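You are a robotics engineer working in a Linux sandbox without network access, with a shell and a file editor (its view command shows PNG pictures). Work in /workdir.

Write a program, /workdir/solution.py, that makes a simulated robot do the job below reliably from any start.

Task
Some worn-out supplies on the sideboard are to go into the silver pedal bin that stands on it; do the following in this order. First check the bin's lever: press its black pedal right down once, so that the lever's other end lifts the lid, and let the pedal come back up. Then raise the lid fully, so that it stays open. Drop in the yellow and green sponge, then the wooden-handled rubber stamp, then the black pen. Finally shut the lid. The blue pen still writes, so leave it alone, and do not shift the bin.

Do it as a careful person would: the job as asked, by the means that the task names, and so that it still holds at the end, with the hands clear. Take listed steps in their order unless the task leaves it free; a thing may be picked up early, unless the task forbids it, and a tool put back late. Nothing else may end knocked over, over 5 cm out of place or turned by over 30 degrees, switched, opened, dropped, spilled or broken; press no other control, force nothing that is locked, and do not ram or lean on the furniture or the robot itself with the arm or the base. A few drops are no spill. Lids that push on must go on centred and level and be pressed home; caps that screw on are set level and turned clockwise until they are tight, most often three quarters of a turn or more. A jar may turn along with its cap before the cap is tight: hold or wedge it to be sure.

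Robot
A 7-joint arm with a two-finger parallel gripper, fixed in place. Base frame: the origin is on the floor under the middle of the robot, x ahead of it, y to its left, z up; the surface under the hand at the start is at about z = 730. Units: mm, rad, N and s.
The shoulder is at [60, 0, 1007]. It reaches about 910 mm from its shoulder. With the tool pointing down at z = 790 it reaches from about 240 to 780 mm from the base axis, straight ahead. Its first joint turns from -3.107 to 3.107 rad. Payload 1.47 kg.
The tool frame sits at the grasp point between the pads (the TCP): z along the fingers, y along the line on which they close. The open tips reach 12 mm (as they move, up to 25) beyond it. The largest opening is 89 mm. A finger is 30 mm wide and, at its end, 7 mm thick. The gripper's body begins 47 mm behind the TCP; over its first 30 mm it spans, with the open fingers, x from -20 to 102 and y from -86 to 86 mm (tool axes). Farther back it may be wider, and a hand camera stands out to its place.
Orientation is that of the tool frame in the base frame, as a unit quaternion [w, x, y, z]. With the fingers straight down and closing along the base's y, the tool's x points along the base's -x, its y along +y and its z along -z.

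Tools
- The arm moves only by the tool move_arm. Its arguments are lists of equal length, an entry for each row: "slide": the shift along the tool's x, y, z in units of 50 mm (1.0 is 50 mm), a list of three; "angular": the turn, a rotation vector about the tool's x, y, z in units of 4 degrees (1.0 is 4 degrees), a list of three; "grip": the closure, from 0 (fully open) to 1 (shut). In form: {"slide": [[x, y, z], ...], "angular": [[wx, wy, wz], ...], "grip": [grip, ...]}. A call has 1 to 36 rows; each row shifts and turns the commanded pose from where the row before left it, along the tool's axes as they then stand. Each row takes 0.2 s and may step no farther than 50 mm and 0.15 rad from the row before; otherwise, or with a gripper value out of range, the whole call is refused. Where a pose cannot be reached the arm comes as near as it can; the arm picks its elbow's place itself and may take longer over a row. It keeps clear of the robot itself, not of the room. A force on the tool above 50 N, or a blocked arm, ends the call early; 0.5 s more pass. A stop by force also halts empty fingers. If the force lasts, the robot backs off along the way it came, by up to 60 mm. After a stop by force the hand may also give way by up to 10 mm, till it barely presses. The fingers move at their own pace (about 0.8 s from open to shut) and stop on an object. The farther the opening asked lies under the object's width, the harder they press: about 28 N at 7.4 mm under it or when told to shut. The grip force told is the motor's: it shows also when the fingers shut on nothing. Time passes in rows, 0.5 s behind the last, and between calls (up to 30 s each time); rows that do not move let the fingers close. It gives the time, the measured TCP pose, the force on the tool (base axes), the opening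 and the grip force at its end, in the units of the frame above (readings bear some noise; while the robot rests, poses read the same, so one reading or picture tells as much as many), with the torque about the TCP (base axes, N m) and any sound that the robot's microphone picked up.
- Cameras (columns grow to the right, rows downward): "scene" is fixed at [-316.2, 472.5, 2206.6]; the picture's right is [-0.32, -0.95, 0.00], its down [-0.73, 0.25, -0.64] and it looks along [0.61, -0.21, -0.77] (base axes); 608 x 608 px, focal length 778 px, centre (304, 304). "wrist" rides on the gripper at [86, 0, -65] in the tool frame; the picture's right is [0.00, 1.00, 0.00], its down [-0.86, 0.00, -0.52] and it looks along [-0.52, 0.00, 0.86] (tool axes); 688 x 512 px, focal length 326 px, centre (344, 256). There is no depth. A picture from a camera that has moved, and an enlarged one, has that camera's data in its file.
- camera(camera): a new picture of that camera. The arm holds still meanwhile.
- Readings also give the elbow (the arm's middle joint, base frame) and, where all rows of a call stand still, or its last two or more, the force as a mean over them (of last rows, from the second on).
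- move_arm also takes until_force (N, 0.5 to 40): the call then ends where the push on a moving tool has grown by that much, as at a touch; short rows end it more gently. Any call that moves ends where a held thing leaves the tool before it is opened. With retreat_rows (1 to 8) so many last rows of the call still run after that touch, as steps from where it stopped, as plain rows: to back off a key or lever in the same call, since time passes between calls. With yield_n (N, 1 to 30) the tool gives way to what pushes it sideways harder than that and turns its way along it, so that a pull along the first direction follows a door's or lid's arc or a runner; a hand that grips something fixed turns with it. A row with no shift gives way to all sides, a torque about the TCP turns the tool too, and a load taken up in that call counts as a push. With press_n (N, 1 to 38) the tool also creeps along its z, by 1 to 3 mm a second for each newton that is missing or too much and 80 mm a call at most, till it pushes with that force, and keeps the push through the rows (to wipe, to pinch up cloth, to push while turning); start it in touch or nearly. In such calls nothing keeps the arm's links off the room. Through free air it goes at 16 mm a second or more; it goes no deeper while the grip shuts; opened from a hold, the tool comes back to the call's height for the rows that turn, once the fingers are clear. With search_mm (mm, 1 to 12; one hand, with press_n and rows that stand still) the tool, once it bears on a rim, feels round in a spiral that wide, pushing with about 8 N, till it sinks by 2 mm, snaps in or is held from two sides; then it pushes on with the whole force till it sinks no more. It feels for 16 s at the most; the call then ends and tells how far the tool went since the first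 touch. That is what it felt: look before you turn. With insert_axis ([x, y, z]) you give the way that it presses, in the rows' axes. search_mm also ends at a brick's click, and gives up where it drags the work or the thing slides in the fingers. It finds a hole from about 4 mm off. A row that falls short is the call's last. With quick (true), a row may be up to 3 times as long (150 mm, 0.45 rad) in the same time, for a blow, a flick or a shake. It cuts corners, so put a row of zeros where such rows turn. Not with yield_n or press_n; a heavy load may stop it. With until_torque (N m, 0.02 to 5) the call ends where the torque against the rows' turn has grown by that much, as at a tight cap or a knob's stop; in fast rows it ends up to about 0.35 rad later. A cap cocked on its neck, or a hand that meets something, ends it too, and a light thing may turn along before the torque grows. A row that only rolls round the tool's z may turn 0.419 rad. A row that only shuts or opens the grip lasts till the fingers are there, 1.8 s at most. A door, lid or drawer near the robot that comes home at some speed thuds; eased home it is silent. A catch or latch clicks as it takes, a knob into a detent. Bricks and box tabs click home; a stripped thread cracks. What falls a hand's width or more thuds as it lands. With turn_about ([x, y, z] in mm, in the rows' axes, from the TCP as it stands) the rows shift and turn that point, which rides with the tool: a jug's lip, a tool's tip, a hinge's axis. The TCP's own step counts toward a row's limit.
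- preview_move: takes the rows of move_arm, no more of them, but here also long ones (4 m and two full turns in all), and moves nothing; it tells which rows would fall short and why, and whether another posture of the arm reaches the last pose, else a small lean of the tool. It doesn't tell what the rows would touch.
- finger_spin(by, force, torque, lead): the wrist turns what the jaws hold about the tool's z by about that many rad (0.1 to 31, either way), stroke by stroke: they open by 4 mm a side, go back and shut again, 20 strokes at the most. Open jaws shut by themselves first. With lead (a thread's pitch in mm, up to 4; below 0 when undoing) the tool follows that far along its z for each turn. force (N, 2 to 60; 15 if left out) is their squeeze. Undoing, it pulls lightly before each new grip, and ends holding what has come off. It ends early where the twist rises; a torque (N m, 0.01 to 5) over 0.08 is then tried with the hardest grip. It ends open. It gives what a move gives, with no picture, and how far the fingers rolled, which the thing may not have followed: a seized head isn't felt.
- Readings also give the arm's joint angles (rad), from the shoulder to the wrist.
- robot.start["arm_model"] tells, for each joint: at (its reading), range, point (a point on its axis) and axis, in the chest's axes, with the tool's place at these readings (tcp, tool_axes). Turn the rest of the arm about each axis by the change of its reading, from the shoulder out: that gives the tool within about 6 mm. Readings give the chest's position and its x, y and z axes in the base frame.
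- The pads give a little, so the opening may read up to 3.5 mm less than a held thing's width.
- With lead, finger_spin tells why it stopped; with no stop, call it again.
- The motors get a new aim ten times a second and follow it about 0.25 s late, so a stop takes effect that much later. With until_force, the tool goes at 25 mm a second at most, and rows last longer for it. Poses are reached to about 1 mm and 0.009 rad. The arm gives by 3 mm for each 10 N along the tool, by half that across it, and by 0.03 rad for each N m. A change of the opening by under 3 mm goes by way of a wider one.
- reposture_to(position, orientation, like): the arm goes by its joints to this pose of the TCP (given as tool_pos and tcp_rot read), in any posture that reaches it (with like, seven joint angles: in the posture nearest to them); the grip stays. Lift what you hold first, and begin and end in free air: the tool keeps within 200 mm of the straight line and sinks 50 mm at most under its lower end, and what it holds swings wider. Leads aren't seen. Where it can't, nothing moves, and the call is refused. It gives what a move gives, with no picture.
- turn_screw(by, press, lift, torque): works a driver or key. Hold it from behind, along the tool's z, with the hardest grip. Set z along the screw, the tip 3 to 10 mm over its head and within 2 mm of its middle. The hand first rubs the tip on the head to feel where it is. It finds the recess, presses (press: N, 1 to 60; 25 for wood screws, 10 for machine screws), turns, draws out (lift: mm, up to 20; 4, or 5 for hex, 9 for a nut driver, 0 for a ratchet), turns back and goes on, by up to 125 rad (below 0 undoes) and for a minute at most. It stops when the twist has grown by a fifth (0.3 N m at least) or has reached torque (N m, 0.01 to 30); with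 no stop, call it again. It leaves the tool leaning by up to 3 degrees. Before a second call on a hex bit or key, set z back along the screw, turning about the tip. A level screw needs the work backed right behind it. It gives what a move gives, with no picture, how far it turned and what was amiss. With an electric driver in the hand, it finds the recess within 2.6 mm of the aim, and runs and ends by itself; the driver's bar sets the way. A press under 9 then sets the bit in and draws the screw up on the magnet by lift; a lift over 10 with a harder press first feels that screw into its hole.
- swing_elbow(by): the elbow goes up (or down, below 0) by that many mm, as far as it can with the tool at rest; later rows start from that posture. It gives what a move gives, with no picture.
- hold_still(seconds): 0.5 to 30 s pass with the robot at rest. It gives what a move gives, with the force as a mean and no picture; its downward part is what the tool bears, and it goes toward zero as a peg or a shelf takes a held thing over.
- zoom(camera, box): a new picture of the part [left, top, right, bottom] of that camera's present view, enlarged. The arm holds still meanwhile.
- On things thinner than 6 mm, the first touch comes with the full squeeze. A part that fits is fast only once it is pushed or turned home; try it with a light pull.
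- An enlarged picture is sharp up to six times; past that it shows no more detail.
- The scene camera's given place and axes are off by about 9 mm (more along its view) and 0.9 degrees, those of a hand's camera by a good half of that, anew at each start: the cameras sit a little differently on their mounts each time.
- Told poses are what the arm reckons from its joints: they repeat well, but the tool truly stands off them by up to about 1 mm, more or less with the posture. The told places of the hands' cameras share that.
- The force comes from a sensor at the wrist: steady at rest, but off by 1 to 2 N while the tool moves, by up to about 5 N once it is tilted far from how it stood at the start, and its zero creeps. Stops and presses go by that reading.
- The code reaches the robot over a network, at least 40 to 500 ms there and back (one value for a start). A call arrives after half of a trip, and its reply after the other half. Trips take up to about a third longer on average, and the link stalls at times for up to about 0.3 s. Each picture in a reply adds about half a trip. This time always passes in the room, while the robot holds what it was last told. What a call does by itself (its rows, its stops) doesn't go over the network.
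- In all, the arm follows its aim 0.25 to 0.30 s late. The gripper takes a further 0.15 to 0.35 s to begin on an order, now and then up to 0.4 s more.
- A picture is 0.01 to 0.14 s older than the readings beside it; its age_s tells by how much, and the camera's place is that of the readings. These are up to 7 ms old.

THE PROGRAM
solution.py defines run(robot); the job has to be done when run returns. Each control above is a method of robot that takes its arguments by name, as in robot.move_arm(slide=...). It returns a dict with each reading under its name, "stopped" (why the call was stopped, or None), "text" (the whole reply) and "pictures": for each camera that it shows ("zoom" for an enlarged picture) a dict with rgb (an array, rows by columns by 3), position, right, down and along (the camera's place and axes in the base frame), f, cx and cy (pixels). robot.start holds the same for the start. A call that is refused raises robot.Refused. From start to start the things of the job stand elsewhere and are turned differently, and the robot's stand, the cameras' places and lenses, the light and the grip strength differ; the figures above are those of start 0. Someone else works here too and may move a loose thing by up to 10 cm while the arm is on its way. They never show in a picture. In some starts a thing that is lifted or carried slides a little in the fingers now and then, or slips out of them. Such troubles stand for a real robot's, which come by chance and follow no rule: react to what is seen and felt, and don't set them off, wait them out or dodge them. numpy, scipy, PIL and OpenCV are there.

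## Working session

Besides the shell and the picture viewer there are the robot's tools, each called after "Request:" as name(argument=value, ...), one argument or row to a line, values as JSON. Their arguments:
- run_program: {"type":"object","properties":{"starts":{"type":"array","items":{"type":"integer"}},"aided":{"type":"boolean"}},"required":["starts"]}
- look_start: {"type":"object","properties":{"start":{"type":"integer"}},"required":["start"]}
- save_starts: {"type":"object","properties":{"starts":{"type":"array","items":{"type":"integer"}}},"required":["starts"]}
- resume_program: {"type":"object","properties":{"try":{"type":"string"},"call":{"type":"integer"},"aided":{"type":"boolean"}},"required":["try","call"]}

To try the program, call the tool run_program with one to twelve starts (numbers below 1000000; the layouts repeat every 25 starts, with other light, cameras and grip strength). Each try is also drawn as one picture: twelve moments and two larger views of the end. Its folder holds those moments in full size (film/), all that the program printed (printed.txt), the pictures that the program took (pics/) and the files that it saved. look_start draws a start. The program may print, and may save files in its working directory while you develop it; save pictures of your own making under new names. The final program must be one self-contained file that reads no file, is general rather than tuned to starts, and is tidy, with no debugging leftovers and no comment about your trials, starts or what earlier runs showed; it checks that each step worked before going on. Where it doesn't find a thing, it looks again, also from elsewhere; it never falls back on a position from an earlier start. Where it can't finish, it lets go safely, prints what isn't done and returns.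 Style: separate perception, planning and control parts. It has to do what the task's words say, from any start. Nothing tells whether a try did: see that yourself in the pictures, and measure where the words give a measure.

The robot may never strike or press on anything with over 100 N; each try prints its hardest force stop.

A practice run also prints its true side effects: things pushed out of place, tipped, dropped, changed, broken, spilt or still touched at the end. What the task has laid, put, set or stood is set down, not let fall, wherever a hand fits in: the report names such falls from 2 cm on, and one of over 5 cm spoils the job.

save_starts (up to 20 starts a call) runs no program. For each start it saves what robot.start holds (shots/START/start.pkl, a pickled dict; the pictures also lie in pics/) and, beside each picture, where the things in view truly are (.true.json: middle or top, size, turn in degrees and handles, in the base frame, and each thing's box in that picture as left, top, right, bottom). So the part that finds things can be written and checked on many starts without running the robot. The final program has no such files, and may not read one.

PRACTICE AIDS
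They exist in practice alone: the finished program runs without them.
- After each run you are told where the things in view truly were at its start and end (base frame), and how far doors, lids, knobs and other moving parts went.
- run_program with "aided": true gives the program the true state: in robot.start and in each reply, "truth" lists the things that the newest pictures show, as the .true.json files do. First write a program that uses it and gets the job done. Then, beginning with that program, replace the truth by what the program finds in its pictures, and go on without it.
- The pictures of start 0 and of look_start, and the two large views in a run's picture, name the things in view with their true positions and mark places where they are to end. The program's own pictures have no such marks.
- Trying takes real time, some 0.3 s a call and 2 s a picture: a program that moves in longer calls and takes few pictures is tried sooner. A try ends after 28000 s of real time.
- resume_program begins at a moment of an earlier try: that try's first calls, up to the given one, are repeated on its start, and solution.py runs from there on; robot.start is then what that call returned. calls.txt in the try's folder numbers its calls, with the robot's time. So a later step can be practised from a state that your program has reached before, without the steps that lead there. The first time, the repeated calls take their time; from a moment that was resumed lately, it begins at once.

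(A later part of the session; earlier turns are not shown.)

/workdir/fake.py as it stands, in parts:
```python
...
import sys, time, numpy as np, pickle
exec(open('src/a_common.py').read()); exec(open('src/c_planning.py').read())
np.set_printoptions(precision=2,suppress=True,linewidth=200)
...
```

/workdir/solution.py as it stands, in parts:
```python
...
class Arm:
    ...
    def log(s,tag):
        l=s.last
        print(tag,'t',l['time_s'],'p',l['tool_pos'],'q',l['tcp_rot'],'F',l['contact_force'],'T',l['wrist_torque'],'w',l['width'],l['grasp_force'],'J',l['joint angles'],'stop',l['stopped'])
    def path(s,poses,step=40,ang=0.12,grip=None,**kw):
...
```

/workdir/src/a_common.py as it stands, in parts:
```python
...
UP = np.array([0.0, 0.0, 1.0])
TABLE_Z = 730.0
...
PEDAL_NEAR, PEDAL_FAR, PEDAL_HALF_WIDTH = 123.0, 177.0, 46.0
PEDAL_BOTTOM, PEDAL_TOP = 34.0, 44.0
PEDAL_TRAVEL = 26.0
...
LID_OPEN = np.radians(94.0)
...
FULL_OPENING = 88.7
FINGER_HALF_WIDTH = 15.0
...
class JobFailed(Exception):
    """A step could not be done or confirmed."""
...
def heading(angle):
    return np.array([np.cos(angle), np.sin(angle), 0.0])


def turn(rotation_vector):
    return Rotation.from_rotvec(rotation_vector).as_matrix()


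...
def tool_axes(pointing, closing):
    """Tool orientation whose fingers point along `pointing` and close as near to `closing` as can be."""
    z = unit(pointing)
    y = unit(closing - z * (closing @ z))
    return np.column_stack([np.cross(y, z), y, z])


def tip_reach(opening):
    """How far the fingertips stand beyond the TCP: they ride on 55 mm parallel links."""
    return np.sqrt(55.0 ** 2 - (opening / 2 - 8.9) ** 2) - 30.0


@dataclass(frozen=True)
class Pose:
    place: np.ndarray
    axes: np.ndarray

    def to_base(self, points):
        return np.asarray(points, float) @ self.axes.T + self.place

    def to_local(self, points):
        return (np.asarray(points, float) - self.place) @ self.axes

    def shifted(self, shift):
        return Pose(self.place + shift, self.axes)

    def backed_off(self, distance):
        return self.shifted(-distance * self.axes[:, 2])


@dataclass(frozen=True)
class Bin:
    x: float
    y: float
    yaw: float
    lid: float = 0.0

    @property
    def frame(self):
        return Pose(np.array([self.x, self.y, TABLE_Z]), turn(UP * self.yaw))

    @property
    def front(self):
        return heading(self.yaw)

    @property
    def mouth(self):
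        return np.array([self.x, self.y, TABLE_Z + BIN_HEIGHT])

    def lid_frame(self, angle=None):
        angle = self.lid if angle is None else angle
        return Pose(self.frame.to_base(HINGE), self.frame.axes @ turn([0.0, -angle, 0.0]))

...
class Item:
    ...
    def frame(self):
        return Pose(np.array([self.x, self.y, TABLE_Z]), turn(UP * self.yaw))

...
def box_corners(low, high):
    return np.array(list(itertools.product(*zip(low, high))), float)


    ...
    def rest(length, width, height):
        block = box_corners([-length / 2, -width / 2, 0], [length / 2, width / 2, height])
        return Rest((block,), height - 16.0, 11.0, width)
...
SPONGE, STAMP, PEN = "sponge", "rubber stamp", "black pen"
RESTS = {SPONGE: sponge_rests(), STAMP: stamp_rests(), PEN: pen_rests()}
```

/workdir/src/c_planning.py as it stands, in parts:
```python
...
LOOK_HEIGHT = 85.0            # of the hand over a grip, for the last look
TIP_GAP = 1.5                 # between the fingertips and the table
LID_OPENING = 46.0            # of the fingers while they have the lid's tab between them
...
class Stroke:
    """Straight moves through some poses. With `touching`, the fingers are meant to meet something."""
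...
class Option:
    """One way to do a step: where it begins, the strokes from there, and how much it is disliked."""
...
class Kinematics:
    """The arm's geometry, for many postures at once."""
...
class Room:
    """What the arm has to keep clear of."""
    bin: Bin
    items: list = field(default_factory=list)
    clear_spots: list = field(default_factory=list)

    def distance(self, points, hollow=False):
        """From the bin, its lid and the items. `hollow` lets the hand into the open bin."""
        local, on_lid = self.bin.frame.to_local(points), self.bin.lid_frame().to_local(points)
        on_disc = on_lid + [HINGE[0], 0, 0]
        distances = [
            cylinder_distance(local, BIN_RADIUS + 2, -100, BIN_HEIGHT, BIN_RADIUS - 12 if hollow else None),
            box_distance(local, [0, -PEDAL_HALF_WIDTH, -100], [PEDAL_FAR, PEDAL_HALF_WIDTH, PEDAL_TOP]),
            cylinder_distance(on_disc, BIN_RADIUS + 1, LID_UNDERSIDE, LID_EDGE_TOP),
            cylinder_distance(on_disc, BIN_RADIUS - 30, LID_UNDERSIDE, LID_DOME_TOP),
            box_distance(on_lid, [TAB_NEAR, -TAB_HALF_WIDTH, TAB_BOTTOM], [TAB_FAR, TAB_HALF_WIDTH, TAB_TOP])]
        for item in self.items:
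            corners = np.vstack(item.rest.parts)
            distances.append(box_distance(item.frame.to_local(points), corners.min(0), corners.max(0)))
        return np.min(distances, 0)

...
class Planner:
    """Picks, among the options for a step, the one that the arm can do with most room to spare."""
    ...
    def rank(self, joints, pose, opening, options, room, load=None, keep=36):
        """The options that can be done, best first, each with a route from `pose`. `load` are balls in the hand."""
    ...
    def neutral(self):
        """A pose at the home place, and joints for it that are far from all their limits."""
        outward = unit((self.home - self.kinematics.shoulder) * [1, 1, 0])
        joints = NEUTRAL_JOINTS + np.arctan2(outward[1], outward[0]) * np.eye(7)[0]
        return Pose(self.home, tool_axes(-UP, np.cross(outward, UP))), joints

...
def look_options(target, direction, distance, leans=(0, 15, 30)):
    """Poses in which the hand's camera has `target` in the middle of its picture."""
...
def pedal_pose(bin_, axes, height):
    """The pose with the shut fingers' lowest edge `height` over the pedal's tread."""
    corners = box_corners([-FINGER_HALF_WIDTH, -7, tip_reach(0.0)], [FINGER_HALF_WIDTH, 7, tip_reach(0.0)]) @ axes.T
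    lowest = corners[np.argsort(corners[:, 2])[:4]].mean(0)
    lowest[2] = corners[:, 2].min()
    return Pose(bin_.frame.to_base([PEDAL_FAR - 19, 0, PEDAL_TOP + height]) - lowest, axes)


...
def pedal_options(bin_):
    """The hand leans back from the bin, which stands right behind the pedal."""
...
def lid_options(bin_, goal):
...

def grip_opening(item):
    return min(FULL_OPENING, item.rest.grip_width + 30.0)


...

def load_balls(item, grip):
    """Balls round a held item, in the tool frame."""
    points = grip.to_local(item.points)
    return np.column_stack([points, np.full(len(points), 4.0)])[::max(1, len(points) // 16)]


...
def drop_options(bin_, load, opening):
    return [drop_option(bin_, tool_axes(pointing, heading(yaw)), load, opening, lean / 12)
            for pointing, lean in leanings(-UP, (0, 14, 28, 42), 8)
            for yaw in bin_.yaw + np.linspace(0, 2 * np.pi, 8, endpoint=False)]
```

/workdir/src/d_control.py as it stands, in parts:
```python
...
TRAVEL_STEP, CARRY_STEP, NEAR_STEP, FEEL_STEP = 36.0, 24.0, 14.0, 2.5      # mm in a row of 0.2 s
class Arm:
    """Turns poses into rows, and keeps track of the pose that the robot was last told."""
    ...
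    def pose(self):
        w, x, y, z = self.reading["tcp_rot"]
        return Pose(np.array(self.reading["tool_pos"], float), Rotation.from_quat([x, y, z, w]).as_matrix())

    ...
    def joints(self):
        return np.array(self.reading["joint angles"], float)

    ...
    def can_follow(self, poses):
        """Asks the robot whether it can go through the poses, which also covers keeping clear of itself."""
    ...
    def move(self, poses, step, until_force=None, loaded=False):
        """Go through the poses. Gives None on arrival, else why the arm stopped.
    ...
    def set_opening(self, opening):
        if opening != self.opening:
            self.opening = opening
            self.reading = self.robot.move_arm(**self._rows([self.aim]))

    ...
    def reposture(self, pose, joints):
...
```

```bash
cd /workdir/src; python3 - <<'E'
s=open('c_planning.py').read()
s=s.replace('''    clear_spots: list = field(default_factory=list)
''','''    clear_spots: list = field(default_factory=list)
    pedal_top: float = PEDAL_TOP
''')
s=s.replace("[PEDAL_FAR, PEDAL_HALF_WIDTH, PEDAL_TOP]),\n            cyl","[PEDAL_FAR, PEDAL_HALF_WIDTH, self.pedal_top]),\n            cyl")
a=s.index('def grip_opening'); b=s.index('def load_balls')
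s=s[:a]+'''@dataclass(frozen=True)
class Grip:
    """How the hand stands to an item, in degrees: turned about the vertical, then leaning about its y and x."""
    yaw: float
    lean_y: float
    lean_x: float

    def opening(self, item):
        askew = 0.0 if item.rest.any_way_round else abs(np.tan(np.radians(self.yaw)))
        return min(FULL_OPENING, item.rest.grip_width + 28.0 + 2 * FINGER_HALF_WIDTH * askew)

    def pose(self, item):
        """The pose for gripping, with the fingertips no lower than just over the table."""
        yaw, lean_y, lean_x = np.radians([self.yaw, self.lean_y, self.lean_x])
        axes = tool_axes(-UP, heading(item.yaw + yaw + np.pi / 2)) @ turn([0, lean_y, 0]) @ turn([lean_x, 0, 0])
        half, reach = self.opening(item) / 2 + 5, tip_reach(max(item.rest.grip_width - 15, 18.0))
        pose = Pose(item.frame.to_base([0, 0, item.rest.grip_height]), axes).backed_off(reach - item.rest.grip_depth)
        tips = pose.to_base(box_corners([-FINGER_HALF_WIDTH, -half, reach], [FINGER_HALF_WIDTH, half, reach]))
        return pose.backed_off(max(0.0, TABLE_Z + TIP_GAP - tips[:, 2].min()) / -axes[2, 2])


def grip_option(item, grip, dislike=0.0):
    pose = grip.pose(item)
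    start = pose.backed_off(LOOK_HEIGHT)
    return Option(start, [Stroke([pose.backed_off(45), pose, start], grip.opening(item), touching=True)], dislike, grip)


def grip_options(item):
    """Things that lie flat need both fingertips near the table, so the hand hardly leans across them."""
    thin = item.rest.grip_width < 20
    if item.rest.any_way_round:
        yaws, leans_x, lean_x_scale = [(yaw, 0) for yaw in range(0, 360, 30)], (0, -15, 15), 12
    else:
        yaws = list(itertools.product((0, 180), (0, -15, 15, -30, 30) if thin else (0,)))
        leans_x, lean_x_scale = ((0, -5, 5, -10, 10), 3) if thin else ((0, -8, 8, -16, 16, -24, 24), 7)
    return [grip_option(item, Grip(yaw + askew, lean_y, lean_x),
                        (askew / 15) ** 2 + (lean_y / 17) ** 2 + (lean_x / lean_x_scale) ** 2)
            for (yaw, askew), lean_y, lean_x in itertools.product(yaws, (0, -12, 12, -24, 24, -36, 36, -48, 48), leans_x)]


'''+s[b:]
open('c_planning.py','w').write(s)
E
cat > e_job.py <<'E'
# ======================================================================================
# The job
# ======================================================================================

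TRIES = 6


class Job:
    def __init__(self, robot):
        self.arm = Arm(robot)
        self.eyes = Eyes(robot)
        self.planner = Planner(Kinematics(robot.start), self.arm.pose.place)
        self.bin = None
        self.items = {}
        self.clear_spots = []

    def room(self, without=None):
        return Room(self.bin, [item for name, item in self.items.items() if name != without], self.clear_spots)

    def plan(self, options, room, load=None):
        for plan in self.planner.rank(self.arm.joints, self.arm.aim, self.arm.opening, options, room, load)[:8]:
            if self.arm.can_follow(plan.route + [pose for stroke in plan.strokes for pose in stroke.poses]):
                print('plan',plan.choice if not isinstance(plan.choice,np.ndarray) else plan.choice.T.round(2).tolist(),round(plan.dislike,1),len(plan.route))
                return plan
            print('preview says no')
        raise JobFailed('no plan')

    def go(self, options, room, load=None):
        plan=self.plan(options,room,load)
        st=self.arm.move(plan.route, TRAVEL_STEP if load is None else CARRY_STEP)
        self.log('go',st)
        return plan,st

    def log(self,tag,st=None):
        r=self.arm.reading
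        print(tag,'t',r['time_s'],'p',r['tool_pos'],'miss',(self.arm.pose.place-self.arm.aim.place).round(1),'F',r['contact_force'],'w',r['width'],r['grasp_force'],'J',np.round(r['joint angles'],2),'stop',st,r.get('heard'))

    def run(self):
        arm=self.arm
        self.bin=self.eyes.bin(); 
        for n in RESTS: self.items[n]=self.eyes.item(n)
        self.clear_spots=[i.frame.place for i in self.items.values()]
        arm.reposture(*self.planner.neutral()); self.log('neutral')
        b=self.bin
        self.go(look_options(b.frame.to_base([130,0,200]),-b.front*0.8-UP,400),self.room()); self.eyes.snap(arm,'look')
        self.go(look_options(b.frame.to_base([130,0,260]),-b.front*1.5-UP,300),self.room()); self.eyes.snap(arm,'look2')
        arm.set_opening(0.0)
        plan,_=self.go(pedal_options(b),replace(self.room(),pedal_top=PEDAL_TOP-PEDAL_TRAVEL)); self.eyes.snap(arm,'pedal')
        axes=plan.choice
        arm.move([pedal_pose(b,axes,12)],NEAR_STEP); self.log('over'); self.eyes.snap(arm,'pedal_up','scene')
        st=arm.move([pedal_pose(b,axes,-8)],1.5,until_force=4); self.log('touch',st); z0=arm.pose.place[2]
        st=arm.move([arm.aim.shifted(-17*UP)],FEEL_STEP,until_force=20,loaded=True); self.log('down',st)
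        st=arm.move([arm.aim.shifted(-20*UP)],1.5,until_force=5,loaded=True); self.log('bottom',st); print('travel',z0-arm.pose.place[2]); self.eyes.snap(arm,'pedal_down','scene')
        arm.move([pedal_pose(b,axes,6)],1.5); self.log('up')
        arm.move([plan.start],NEAR_STEP); self.eyes.snap(arm,'pedal_after')
        self.lid(LID_OPEN)
        for n in RESTS:
            for k in range(3):
                arm.set_opening(FULL_OPENING)
                it=self.items[n]=self.eyes.item(n)
                if it is None: break
                plan,_=self.go(grip_options(it),self.room(n)); self.eyes.snap(arm,'grip '+n)
                it2=self.eyes.item(n)
                if np.linalg.norm(it2.frame.place-it.frame.place)>5: print('MOVED',it.frame.place,it2.frame.place); continue
                s=plan.strokes[0]; arm.set_opening(s.opening)
                arm.move(s.poses[:1],NEAR_STEP)
                st=arm.move([s.poses[1].backed_off(-5 if n==PEN else 0)],4,until_force=4); self.log('at',st); print('   vs planned',arm.pose.place-s.poses[1].place)
                if st: arm.move([arm.aim.backed_off(2.0)],2); self.log('back')
                self.eyes.snap(arm,'at '+n)
                grip=arm.pose
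                arm.set_opening(0.0); self.log('shut')
                st=arm.move(s.poses[2:],NEAR_STEP); self.log('lift',st); self.eyes.snap(arm,'held '+n)
                if st or arm.width<3: continue
                load=load_balls(it,grip); w=arm.width
                plan,st=self.go(drop_options(self.bin,load,it.rest.grip_width),self.room(n),load); self.eyes.snap(arm,'over '+n)
                if st or arm.width<3: continue
                s=plan.strokes[0]
                st=arm.move(s.poses[:1],NEAR_STEP); self.log('in',st)
                arm.set_opening(s.opening); self.log('open'); arm.move(s.poses[1:],NEAR_STEP); self.log('out'); self.eyes.snap(arm,'dropped '+n)
                del self.items[n]
                break
        self.lid(0.0)
        self.go([Option(self.planner.neutral()[0])],self.room())

    def lid(self,goal):
        arm=self.arm
        arm.set_opening(LID_OPENING)
        plan,_=self.go(lid_options(self.bin,goal),self.room()); self.eyes.snap(arm,'lid_before')
        for s,step in zip(plan.strokes,(5,5,8)):
            st=arm.move(s.poses,step,until_force=8); self.log('lid',st); self.eyes.snap(arm,'lid_stroke')
        self.bin=replace(self.bin,lid=goal)


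def run(robot):
    Job(robot).run()
E
cat > b_truth.py <<'E'
import pickle
class View:
    @staticmethod
    def of(picture,pose,width): return picture
class Eyes:
    def __init__(s,robot):
        s.robot=robot; s.T={}; s.n=0; s.take(robot.start); s.b=None
    def take(s,rep):
        for t in rep['truth']:
            if t['name']=='pen':
                if 'pen' in s.T and np.linalg.norm(np.subtract(t['centre'],s.T['pen']['centre']))>150: continue
                if 'pen' not in s.T and np.linalg.norm(np.subtract(t['centre'][:2],[u for u in rep['truth'] if u['name']=='pedal'][0]['centre'][:2]))>250: continue
            s.T[t['name']]=t
    def snap(s,arm,tag,camera='wrist'):
        rep=s.robot.camera(camera=camera); s.take(rep); s.n+=1
        pickle.dump(dict(tag=tag,camera=camera,picture=rep['pictures'][camera],reading={k:v for k,v in arm.reading.items() if k not in('pictures','truth')},truth=dict(s.T),seen=rep['truth']),open('v%02d.pkl'%s.n,'wb'))
        print('   snap',s.n,tag,'lid',s.T['pedal bin lid']['now'],'pedal',s.T['pedal']['now'],'bin',s.T['pedal bin']['centre'],s.T['pedal bin']['yaw'],s.T['pedal bin']['tilt'])
    def bin(s):
        t=s.T['pedal bin']; return Bin(t['centre'][0],t['centre'][1],np.radians(t['yaw']-90))
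    def item(s,n):
        t=s.T[{PEN:'pen'}.get(n,n)]
        if n==SPONGE:
            c=np.array(t['corners']); d=c[2]-c[1]; yaw=np.arctan2(d[1],d[0])
        else: yaw=np.radians(t['yaw'])
        return Item(n,RESTS[n][0],t['centre'][0],t['centre'][1],yaw)


E
cat a_common.py b_truth.py c_planning.py d_control.py e_job.py > ../solution.py; cd ..; sed -i 's/do(.pedal.,lambda:pedal_options(b),0.)/room.pedal_top=18; do("pedal",lambda:pedal_options(b),0.); room.pedal_top=44/' fake.py; python3 fake.py | grep -E "pedal|pen|^[0-9]" | cut -c1-200
```

```text
0
    pedal 55 cost 12.7 z [ 0.56 -0.   -0.83] x [-0.83 -0.   -0.56]  q [ 0.55 -0.25  0.43  2.66 -0.84  0.52 -1.45] 0.4s
    open 131 cost 7.2 z [ 0.92 -0.   -0.39] x [0. 1. 0.] LidHold(around=(0, 30), under=(-25, 45), flip=1) q [ 0.46  0.18 -0.05  0.99  0.08  1.12 -0.95] 2.8s
    grip black pen 12 cost 8.6 z [ 0.11 -0.39 -0.91] x [ 0.24 -0.88  0.41] Grip(yaw=195, lean_y=24, lean_x=0) q [ 1.08  0.92  0.09  1.04 -0.33  1.53  2.52] 0.9s
1
    pedal 46 cost 12.3 z [ 0.56 -0.   -0.83] x [-0.83 -0.   -0.56]  q [ 0.36 -0.28  0.38  2.71 -0.9   0.37 -1.6 ] 0.4s
    open 125 cost 8.3 z [ 0.92 -0.   -0.39] x [-0. -1.  0.] LidHold(around=(0, 60), under=(-25, 45), flip=-1) q [-0.06  0.08  0.23  1.34  0.75  0.8   1.92] 2.3s
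    grip black pen 35 cost 5.6 z [ 0.09 -0.21 -0.97] x [-0.   -0.98  0.21] Grip(yaw=180, lean_y=12, lean_x=5) q [ 0.9   0.59  0.06  1.57 -0.25  1.12  2.64] 0.7s
23
    pedal 46 cost 11.2 z [ 0.56 -0.   -0.83] x [-0.83 -0.   -0.56]  q [ 0.11 -0.15  0.52  2.59 -0.96  0.33 -1.63] 0.3s
    open 108 cost 8.4 z [ 0.92 -0.   -0.39] x [-0. -1.  0.] LidHold(around=(0, 60), under=(-25, 45), flip=-1) q [-0.09  0.29  0.31  1.08  0.63  0.83  1.99] 2.3s
    grip black pen 30 cost 6.4 z [ 0.09 -0.21 -0.97] x [-0.   -0.98  0.21] Grip(yaw=180, lean_y=12, lean_x=5) q [ 0.68  0.72  0.29  1.38 -0.42  1.21  2.65] 0.9s
4
    pedal 62 cost 9.7 z [ 0.4  -0.4  -0.83] x [-0.59  0.59 -0.56]  q [ 0.51  0.32  0.    1.97 -0.8   0.85 -1.3 ] 0.4s
    open 53 cost 7.6 z [ 0.65 -0.65 -0.39] x [0.71 0.71 0.  ] LidHold(around=(0, 60), under=(-25, 45), flip=1) q [-0.13  0.18  0.03  1.27  0.1   0.53 -0.49] 2.5s
    grip black pen 21 cost 25.3 z [ 0.74  0.11 -0.67] x [0.65 0.17 0.74] Grip(yaw=-30, lean_y=48, lean_x=-5) q [ 0.34  0.59  0.04  1.83 -2.09  0.21  2.16] 0.7s
6
    pedal 56 cost 10.7 z [ 0.4  -0.4  -0.83] x [-0.59  0.59 -0.56]  q [ 0.19 -0.07 -0.14  2.5  -1.03  0.52 -1.44] 0.3s
    open 55 cost 8.4 z [ 0.65 -0.65 -0.39] x [0.71 0.71 0.  ] LidHold(around=(0, 105), under=(-25, 45), flip=1) q [ 1.46 -0.88 -1.36  1.77  0.15 -0.2  -0.84] 2.1s
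    grip black pen 24 cost 10.5 z [-0.11 -0.39 -0.91] x [-0.24 -0.88  0.41] Grip(yaw=210, lean_y=24, lean_x=0) q [ 0.04  1.02  0.51  0.95 -0.76  1.56  2.36] 0.6s
```

Request:
run_program(
  starts=[3],
  aided=true,
)

```text
start 3: the program ran to its end; ended at 224 s after 100 calls; force stops 0; side effects: none; picture: runs/007_start3/film.png
truly, at the start (base frame, mm): pedal middle [390.0, 300.0, 769.0], turned to -0.0 degrees (shut 0.0, open 6.0); pedal bin lid middle [539.0, 300.0, 1093.0], turned to -0.0 degrees (shut 0.0, open 94.0); sponge middle [410.0, 90.0, 746.0]; pedal bin middle [540.0, 300.0, 902.0], turned -90.0 degrees; rubber stamp middle [550.0, 90.0, 769.0], turned 90.0 degrees; pen middle [391.0, 475.0, 735.0], turned 90.0 degrees
truly, at the end (base frame, mm): pedal middle [390.0, 300.0, 769.0], turned to -0.0 degrees (shut 0.0, open 6.0); pedal bin lid middle [539.0, 300.0, 1093.0], turned to -0.0 degrees (shut 0.0, open 94.0); pedal bin middle [540.0, 300.0, 902.0], turned -90.0 degrees
truly, parts that move: pedal turns from 0 (shut) to 6 (open) degrees: -0 at the start, -0 to 6.4 on the way, -0 at the end; pedal bin lid turns from 0 (shut) to 94 (open) degrees: -0 at the start, -0 to 94 on the way, -0 at the end; right sideboard door turns from 0 (shut) to 108 (open) degrees: 0 at the start, 0 to 0 on the way, 0 at the end; left supply cupboard door turns from 0 (shut) to 108 (open) degrees: 0 at the start, 0 to 0 on the way, 0 at the end; parcel scale tare button slides from 0 (shut) to 2 (open) mm: -0 at the start, -0 to -0 on the way, -0 at the end
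4 -0.53  1.18  2.44] stop None None
   vs planned [ 1.16322051 -2.30898565 -4.13960304]
   snap 22 at black pen lid 94.0 pedal -0.0 bin [540.0, 300.0, 902.0] -90.0 0
shut t 163.3 p [386.4, 483.5, 758.9] miss [0.  0.5 3. ] F [-2.1, -0.7, 3.7] w 9.9 28.3 J [ 0.96  0.83  0.19  1.44 -0.53  1.18  2.44] stop None None
lift t 165.5 p [368.0, 514.8, 839.0] miss [-0.1  0.1  0.9] F [-0.6, -0.3, -0.7] w 9.9 28.2 J [ 1.02  0.79  0.21  1.28 -0.48  1.39  2.4 ] stop None None
   snap 23 held black pen lid 94.0 pedal -0.0 bin [540.0, 300.0, 902.0] -90.0 0
plan [[0.71, -0.71, 0.0], [-0.71, -0.71, 0.0], [0.0, 0.0, -1.0]] 1.2 2
go t 173.8 p [531.7, 300.2, 1171.2] miss [-0.7  0.8  2. ] F [0.0, 0.3, -0.5] w 9.9 28.0 J [ 0.56  0.46  0.01  0.83 -0.01  1.86  1.36] stop None None
   snap 24 over black pen lid 94.0 pedal -0.0 bin [540.0, 300.0, 902.0] -90.0 0
in t 176.7 p [531.7, 300.4, 1067.5] miss [0. 0. 0.] F [-0.9, 0.2, -0.4] w 9.9 28.2 J [ 0.56  0.29  0.01  1.39 -0.01  1.46  1.36] stop None None
open t 178.3 p [532.4, 299.7, 1067.6] miss [ 0.7 -0.7  0.1] F [-0.2, 0.1, -0.1] w 34.9 0.0 J [ 0.56  0.29  0.01  1.38 -0.    1.47  1.35] stop None thud
out t 180.7 p [532.9, 299.1, 1168.9] miss [ 0.5 -0.3 -0.3] F [0.0, 0.6, 0.0] w 34.9 0.1 J [ 0.56  0.45  0.01  0.85 -0.01  1.84  1.35] stop None None
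   snap 25 dropped black pen lid 94.0 pedal -0.0 bin [540.0, 300.0, 902.0] -90.0 0
plan LidHold(around=(0, 90), under=(-25, 35), flip=1) 10.5 4
go t 189.8 p [639.7, 212.4, 1350.2] miss [ 0.1  1.2 -0.1] F [1.4, -2.4, 1.7] w 46.1 0.0 J [ 1.93 -0.74 -1.21  1.77  0.35  0.26 -1.03] stop None None
   snap 26 lid_before lid 94.0 pedal -0.0 bin [540.0, 300.0, 902.0] -90.0 0
lid t 193.9 p [678.8, 269.7, 1347.3] miss [0.5 0.2 0.4] F [1.6, -2.8, 1.8] w 46.1 0.1 J [ 2.26 -0.69 -1.44  1.59  0.34  0.22 -1.02] stop None None
   snap 27 lid_stroke lid 94.0 pedal -0.0 bin [540.0, 300.0, 902.0] -90.0 0
lid t 215.6 p [392.6, 299.8, 1091.8] miss [ 1.6 -0.2  0.2] F [-0.2, -2.2, -0.5] w 46.1 0.1 J [ 0.34 -0.61  0.6   2.54 -1.09  0.64  0.17] stop None None
   snap 28 lid_stroke lid -0.0 pedal -0.0 bin [540.0, 300.0, 902.0] -90.0 0
lid t 219.7 p [327.5, 300.3, 1119.0] miss [1.  0.3 0.3] F [-0.4, -2.3, -0.1] w 46.1 0.1 J [ 0.53 -0.76  0.6   2.56 -0.88  0.81  0.04] stop None None
   snap 29 lid_stroke lid -0.0 pedal -0.0 bin [540.0, 300.0, 902.0] -90.0 0
plan None 0.7 5
go t 224.3 p [327.8, 4.7, 1230.1] miss [ 0.8 -0.1  0.3] F [-0.4, 0.4, -0.2] w 46.1 0.1 J [ 0.3  -0.54 -0.16  1.75 -0.08  1.93  0.12] stop None None
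```

```bash
cd /workdir; ls; ls src runs; wc -l src/*; cat src/a_common.py
```

```text
ex1.py
ex2.py
ex3.py
ex4.py
fake.py
fit.py
geo.py
kin0.py
lib0.py
mos.py
my
ov.py
pics
runs
shots
show.py
solution.py
src
start0
runs:
003_start0
004_start16
005_start0
006_start2
007_start3

src:
a_common.py
b_truth.py
c_planning.py
d_control.py
e_job.py
  188 src/a_common.py
   27 src/b_truth.py
  429 src/c_planning.py
   87 src/d_control.py
   95 src/e_job.py
  826 total
"""Pedal bin job: try the pedal, raise the lid, drop in sponge, stamp and black pen, shut the lid.

The parts, in this order: shapes and frames, perception, planning, control, the job.
Units are mm, rad, N and s. Places are in the robot's base frame unless said otherwise.
"""
import itertools
from dataclasses import dataclass, field, replace

import cv2
import numpy as np
from scipy import ndimage, optimize
from scipy.spatial.transform import Rotation

# ======================================================================================
# Shapes and frames
# ======================================================================================

UP = np.array([0.0, 0.0, 1.0])
TABLE_Z = 730.0

# The bin, in its own frame: origin under its middle, x towards the pedal, z up.
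BIN_RADIUS = 125.0
BIN_HEIGHT = 345.0
PEDAL_NEAR, PEDAL_FAR, PEDAL_HALF_WIDTH = 123.0, 177.0, 46.0
PEDAL_BOTTOM, PEDAL_TOP = 34.0, 44.0
PEDAL_TRAVEL = 26.0
HINGE = np.array([-125.0, 0.0, 349.0])

# The lid, in its own frame: origin on the hinge, x towards the tab, z out of its top.
LID_OPEN = np.radians(94.0)
LID_UNDERSIDE, LID_EDGE_TOP, LID_DOME_TOP = -4.0, 10.0, 32.0
TAB_NEAR, TAB_FAR, TAB_HALF_WIDTH = 250.0, 275.0, 39.0
TAB_BOTTOM, TAB_TOP = -1.5, 5.5

# The hand, in the tool frame.
FULL_OPENING = 88.7
FINGER_HALF_WIDTH = 15.0
CAMERA_PLACE = np.array([86.0, 0.0, -65.0])
CAMERA_VIEW = np.array([-0.516, 0.0, 0.857])


class JobFailed(Exception):
    """A step could not be done or confirmed."""


def unit(vector):
    vector = np.asarray(vector, float)
    return vector / np.linalg.norm(vector, axis=-1, keepdims=True)


def heading(angle):
    return np.array([np.cos(angle), np.sin(angle), 0.0])


def turn(rotation_vector):
    return Rotation.from_rotvec(rotation_vector).as_matrix()


def turn_between(first, second):
    """Rotation vector, in the axes of `first`, that turns it into `second`."""
    return Rotation.from_matrix(first.T @ second).as_rotvec()


def tool_axes(pointing, closing):
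    """Tool orientation whose fingers point along `pointing` and close as near to `closing` as can be."""
    z = unit(pointing)
    y = unit(closing - z * (closing @ z))
    return np.column_stack([np.cross(y, z), y, z])


def tip_reach(opening):
    """How far the fingertips stand beyond the TCP: they ride on 55 mm parallel links."""
    return np.sqrt(55.0 ** 2 - (opening / 2 - 8.9) ** 2) - 30.0


@dataclass(frozen=True)
class Pose:
    place: np.ndarray
    axes: np.ndarray

    def to_base(self, points):
        return np.asarray(points, float) @ self.axes.T + self.place

    def to_local(self, points):
        return (np.asarray(points, float) - self.place) @ self.axes

    def shifted(self, shift):
        return Pose(self.place + shift, self.axes)

    def backed_off(self, distance):
        return self.shifted(-distance * self.axes[:, 2])


@dataclass(frozen=True)
class Bin:
    x: float
    y: float
    yaw: float
    lid: float = 0.0

    @property
    def frame(self):
        return Pose(np.array([self.x, self.y, TABLE_Z]), turn(UP * self.yaw))

    @property
    def front(self):
        return heading(self.yaw)

    @property
    def mouth(self):
        return np.array([self.x, self.y, TABLE_Z + BIN_HEIGHT])

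    def lid_frame(self, angle=None):
        angle = self.lid if angle is None else angle
        return Pose(self.frame.to_base(HINGE), self.frame.axes @ turn([0.0, -angle, 0.0]))


@dataclass(frozen=True)
class Rest:
    """One way in which a thing can lie, in a frame on the table under the spot where it is gripped."""
    parts: tuple          # the corner points of each convex part
    grip_height: float    # of the spot over the table
    grip_depth: float     # how far the fingertips go past the spot, if the table lets them
    grip_width: float     # along the frame's y, on which the fingers close
    any_way_round: bool = False


@dataclass(frozen=True)
class Item:
    name: str
    rest: Rest
    x: float
    y: float
    yaw: float
    match: float = 1.0

    @property
    def frame(self):
        return Pose(np.array([self.x, self.y, TABLE_Z]), turn(UP * self.yaw))

    @property
    def points(self):
        return self.frame.to_base(np.vstack(self.rest.parts))


def box_corners(low, high):
    return np.array(list(itertools.product(*zip(low, high))), float)


def ring(radius, height, count=12):
    angles = np.linspace(0, 2 * np.pi, count, endpoint=False)
    return np.column_stack([radius * np.cos(angles), radius * np.sin(angles), np.full(count, height)])


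def sponge_rests():
    def rest(length, width, height):
        block = box_corners([-length / 2, -width / 2, 0], [length / 2, width / 2, height])
        return Rest((block,), height - 16.0, 11.0, width)
    return rest(90, 60, 32), rest(90, 32, 60), rest(60, 32, 90)


def stamp_rests():
    knob_height, knob_radius = 61.0, 16.0
    foot = box_corners([-31, -16, 0], [31, 16, 18])
    neck = np.vstack([ring(8, 18), ring(8, 40)])
    knob = np.vstack([ring(8, 38)] + [ring(knob_radius * np.cos(a), knob_height + knob_radius * np.sin(a))
                                      for a in np.radians([-30, 0, 30, 60])])

    def lying(tipping):
        parts = [(part - [0, 0, knob_height]) @ tipping.T for part in (foot, neck, knob)]
        lift = -np.vstack(parts)[:, 2].min()
        return Rest(tuple(part + [0, 0, lift] for part in parts), lift, 14.0, 2 * knob_radius)

    standing = Rest((foot, neck, knob), knob_height, 22.0, 2 * knob_radius, any_way_round=True)
    on_long_side = lying(turn([0, np.pi / 2, 0]) @ turn([0, 0, np.pi / 2]))
    on_short_side = lying(turn([0, np.radians(109), 0]))
    return standing, on_long_side, on_short_side


def pen_rests():
    barrel = np.vstack([ring(radius, along, 8) for radius, along in ((2, -69), (5, -56), (5, 56), (2, 69))])
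    return (Rest((barrel[:, [2, 0, 1]] + [0, 0, 5],), 5.0, 5.0, 10.0),)


SPONGE, STAMP, PEN = "sponge", "rubber stamp", "black pen"
RESTS = {SPONGE: sponge_rests(), STAMP: stamp_rests(), PEN: pen_rests()}
```

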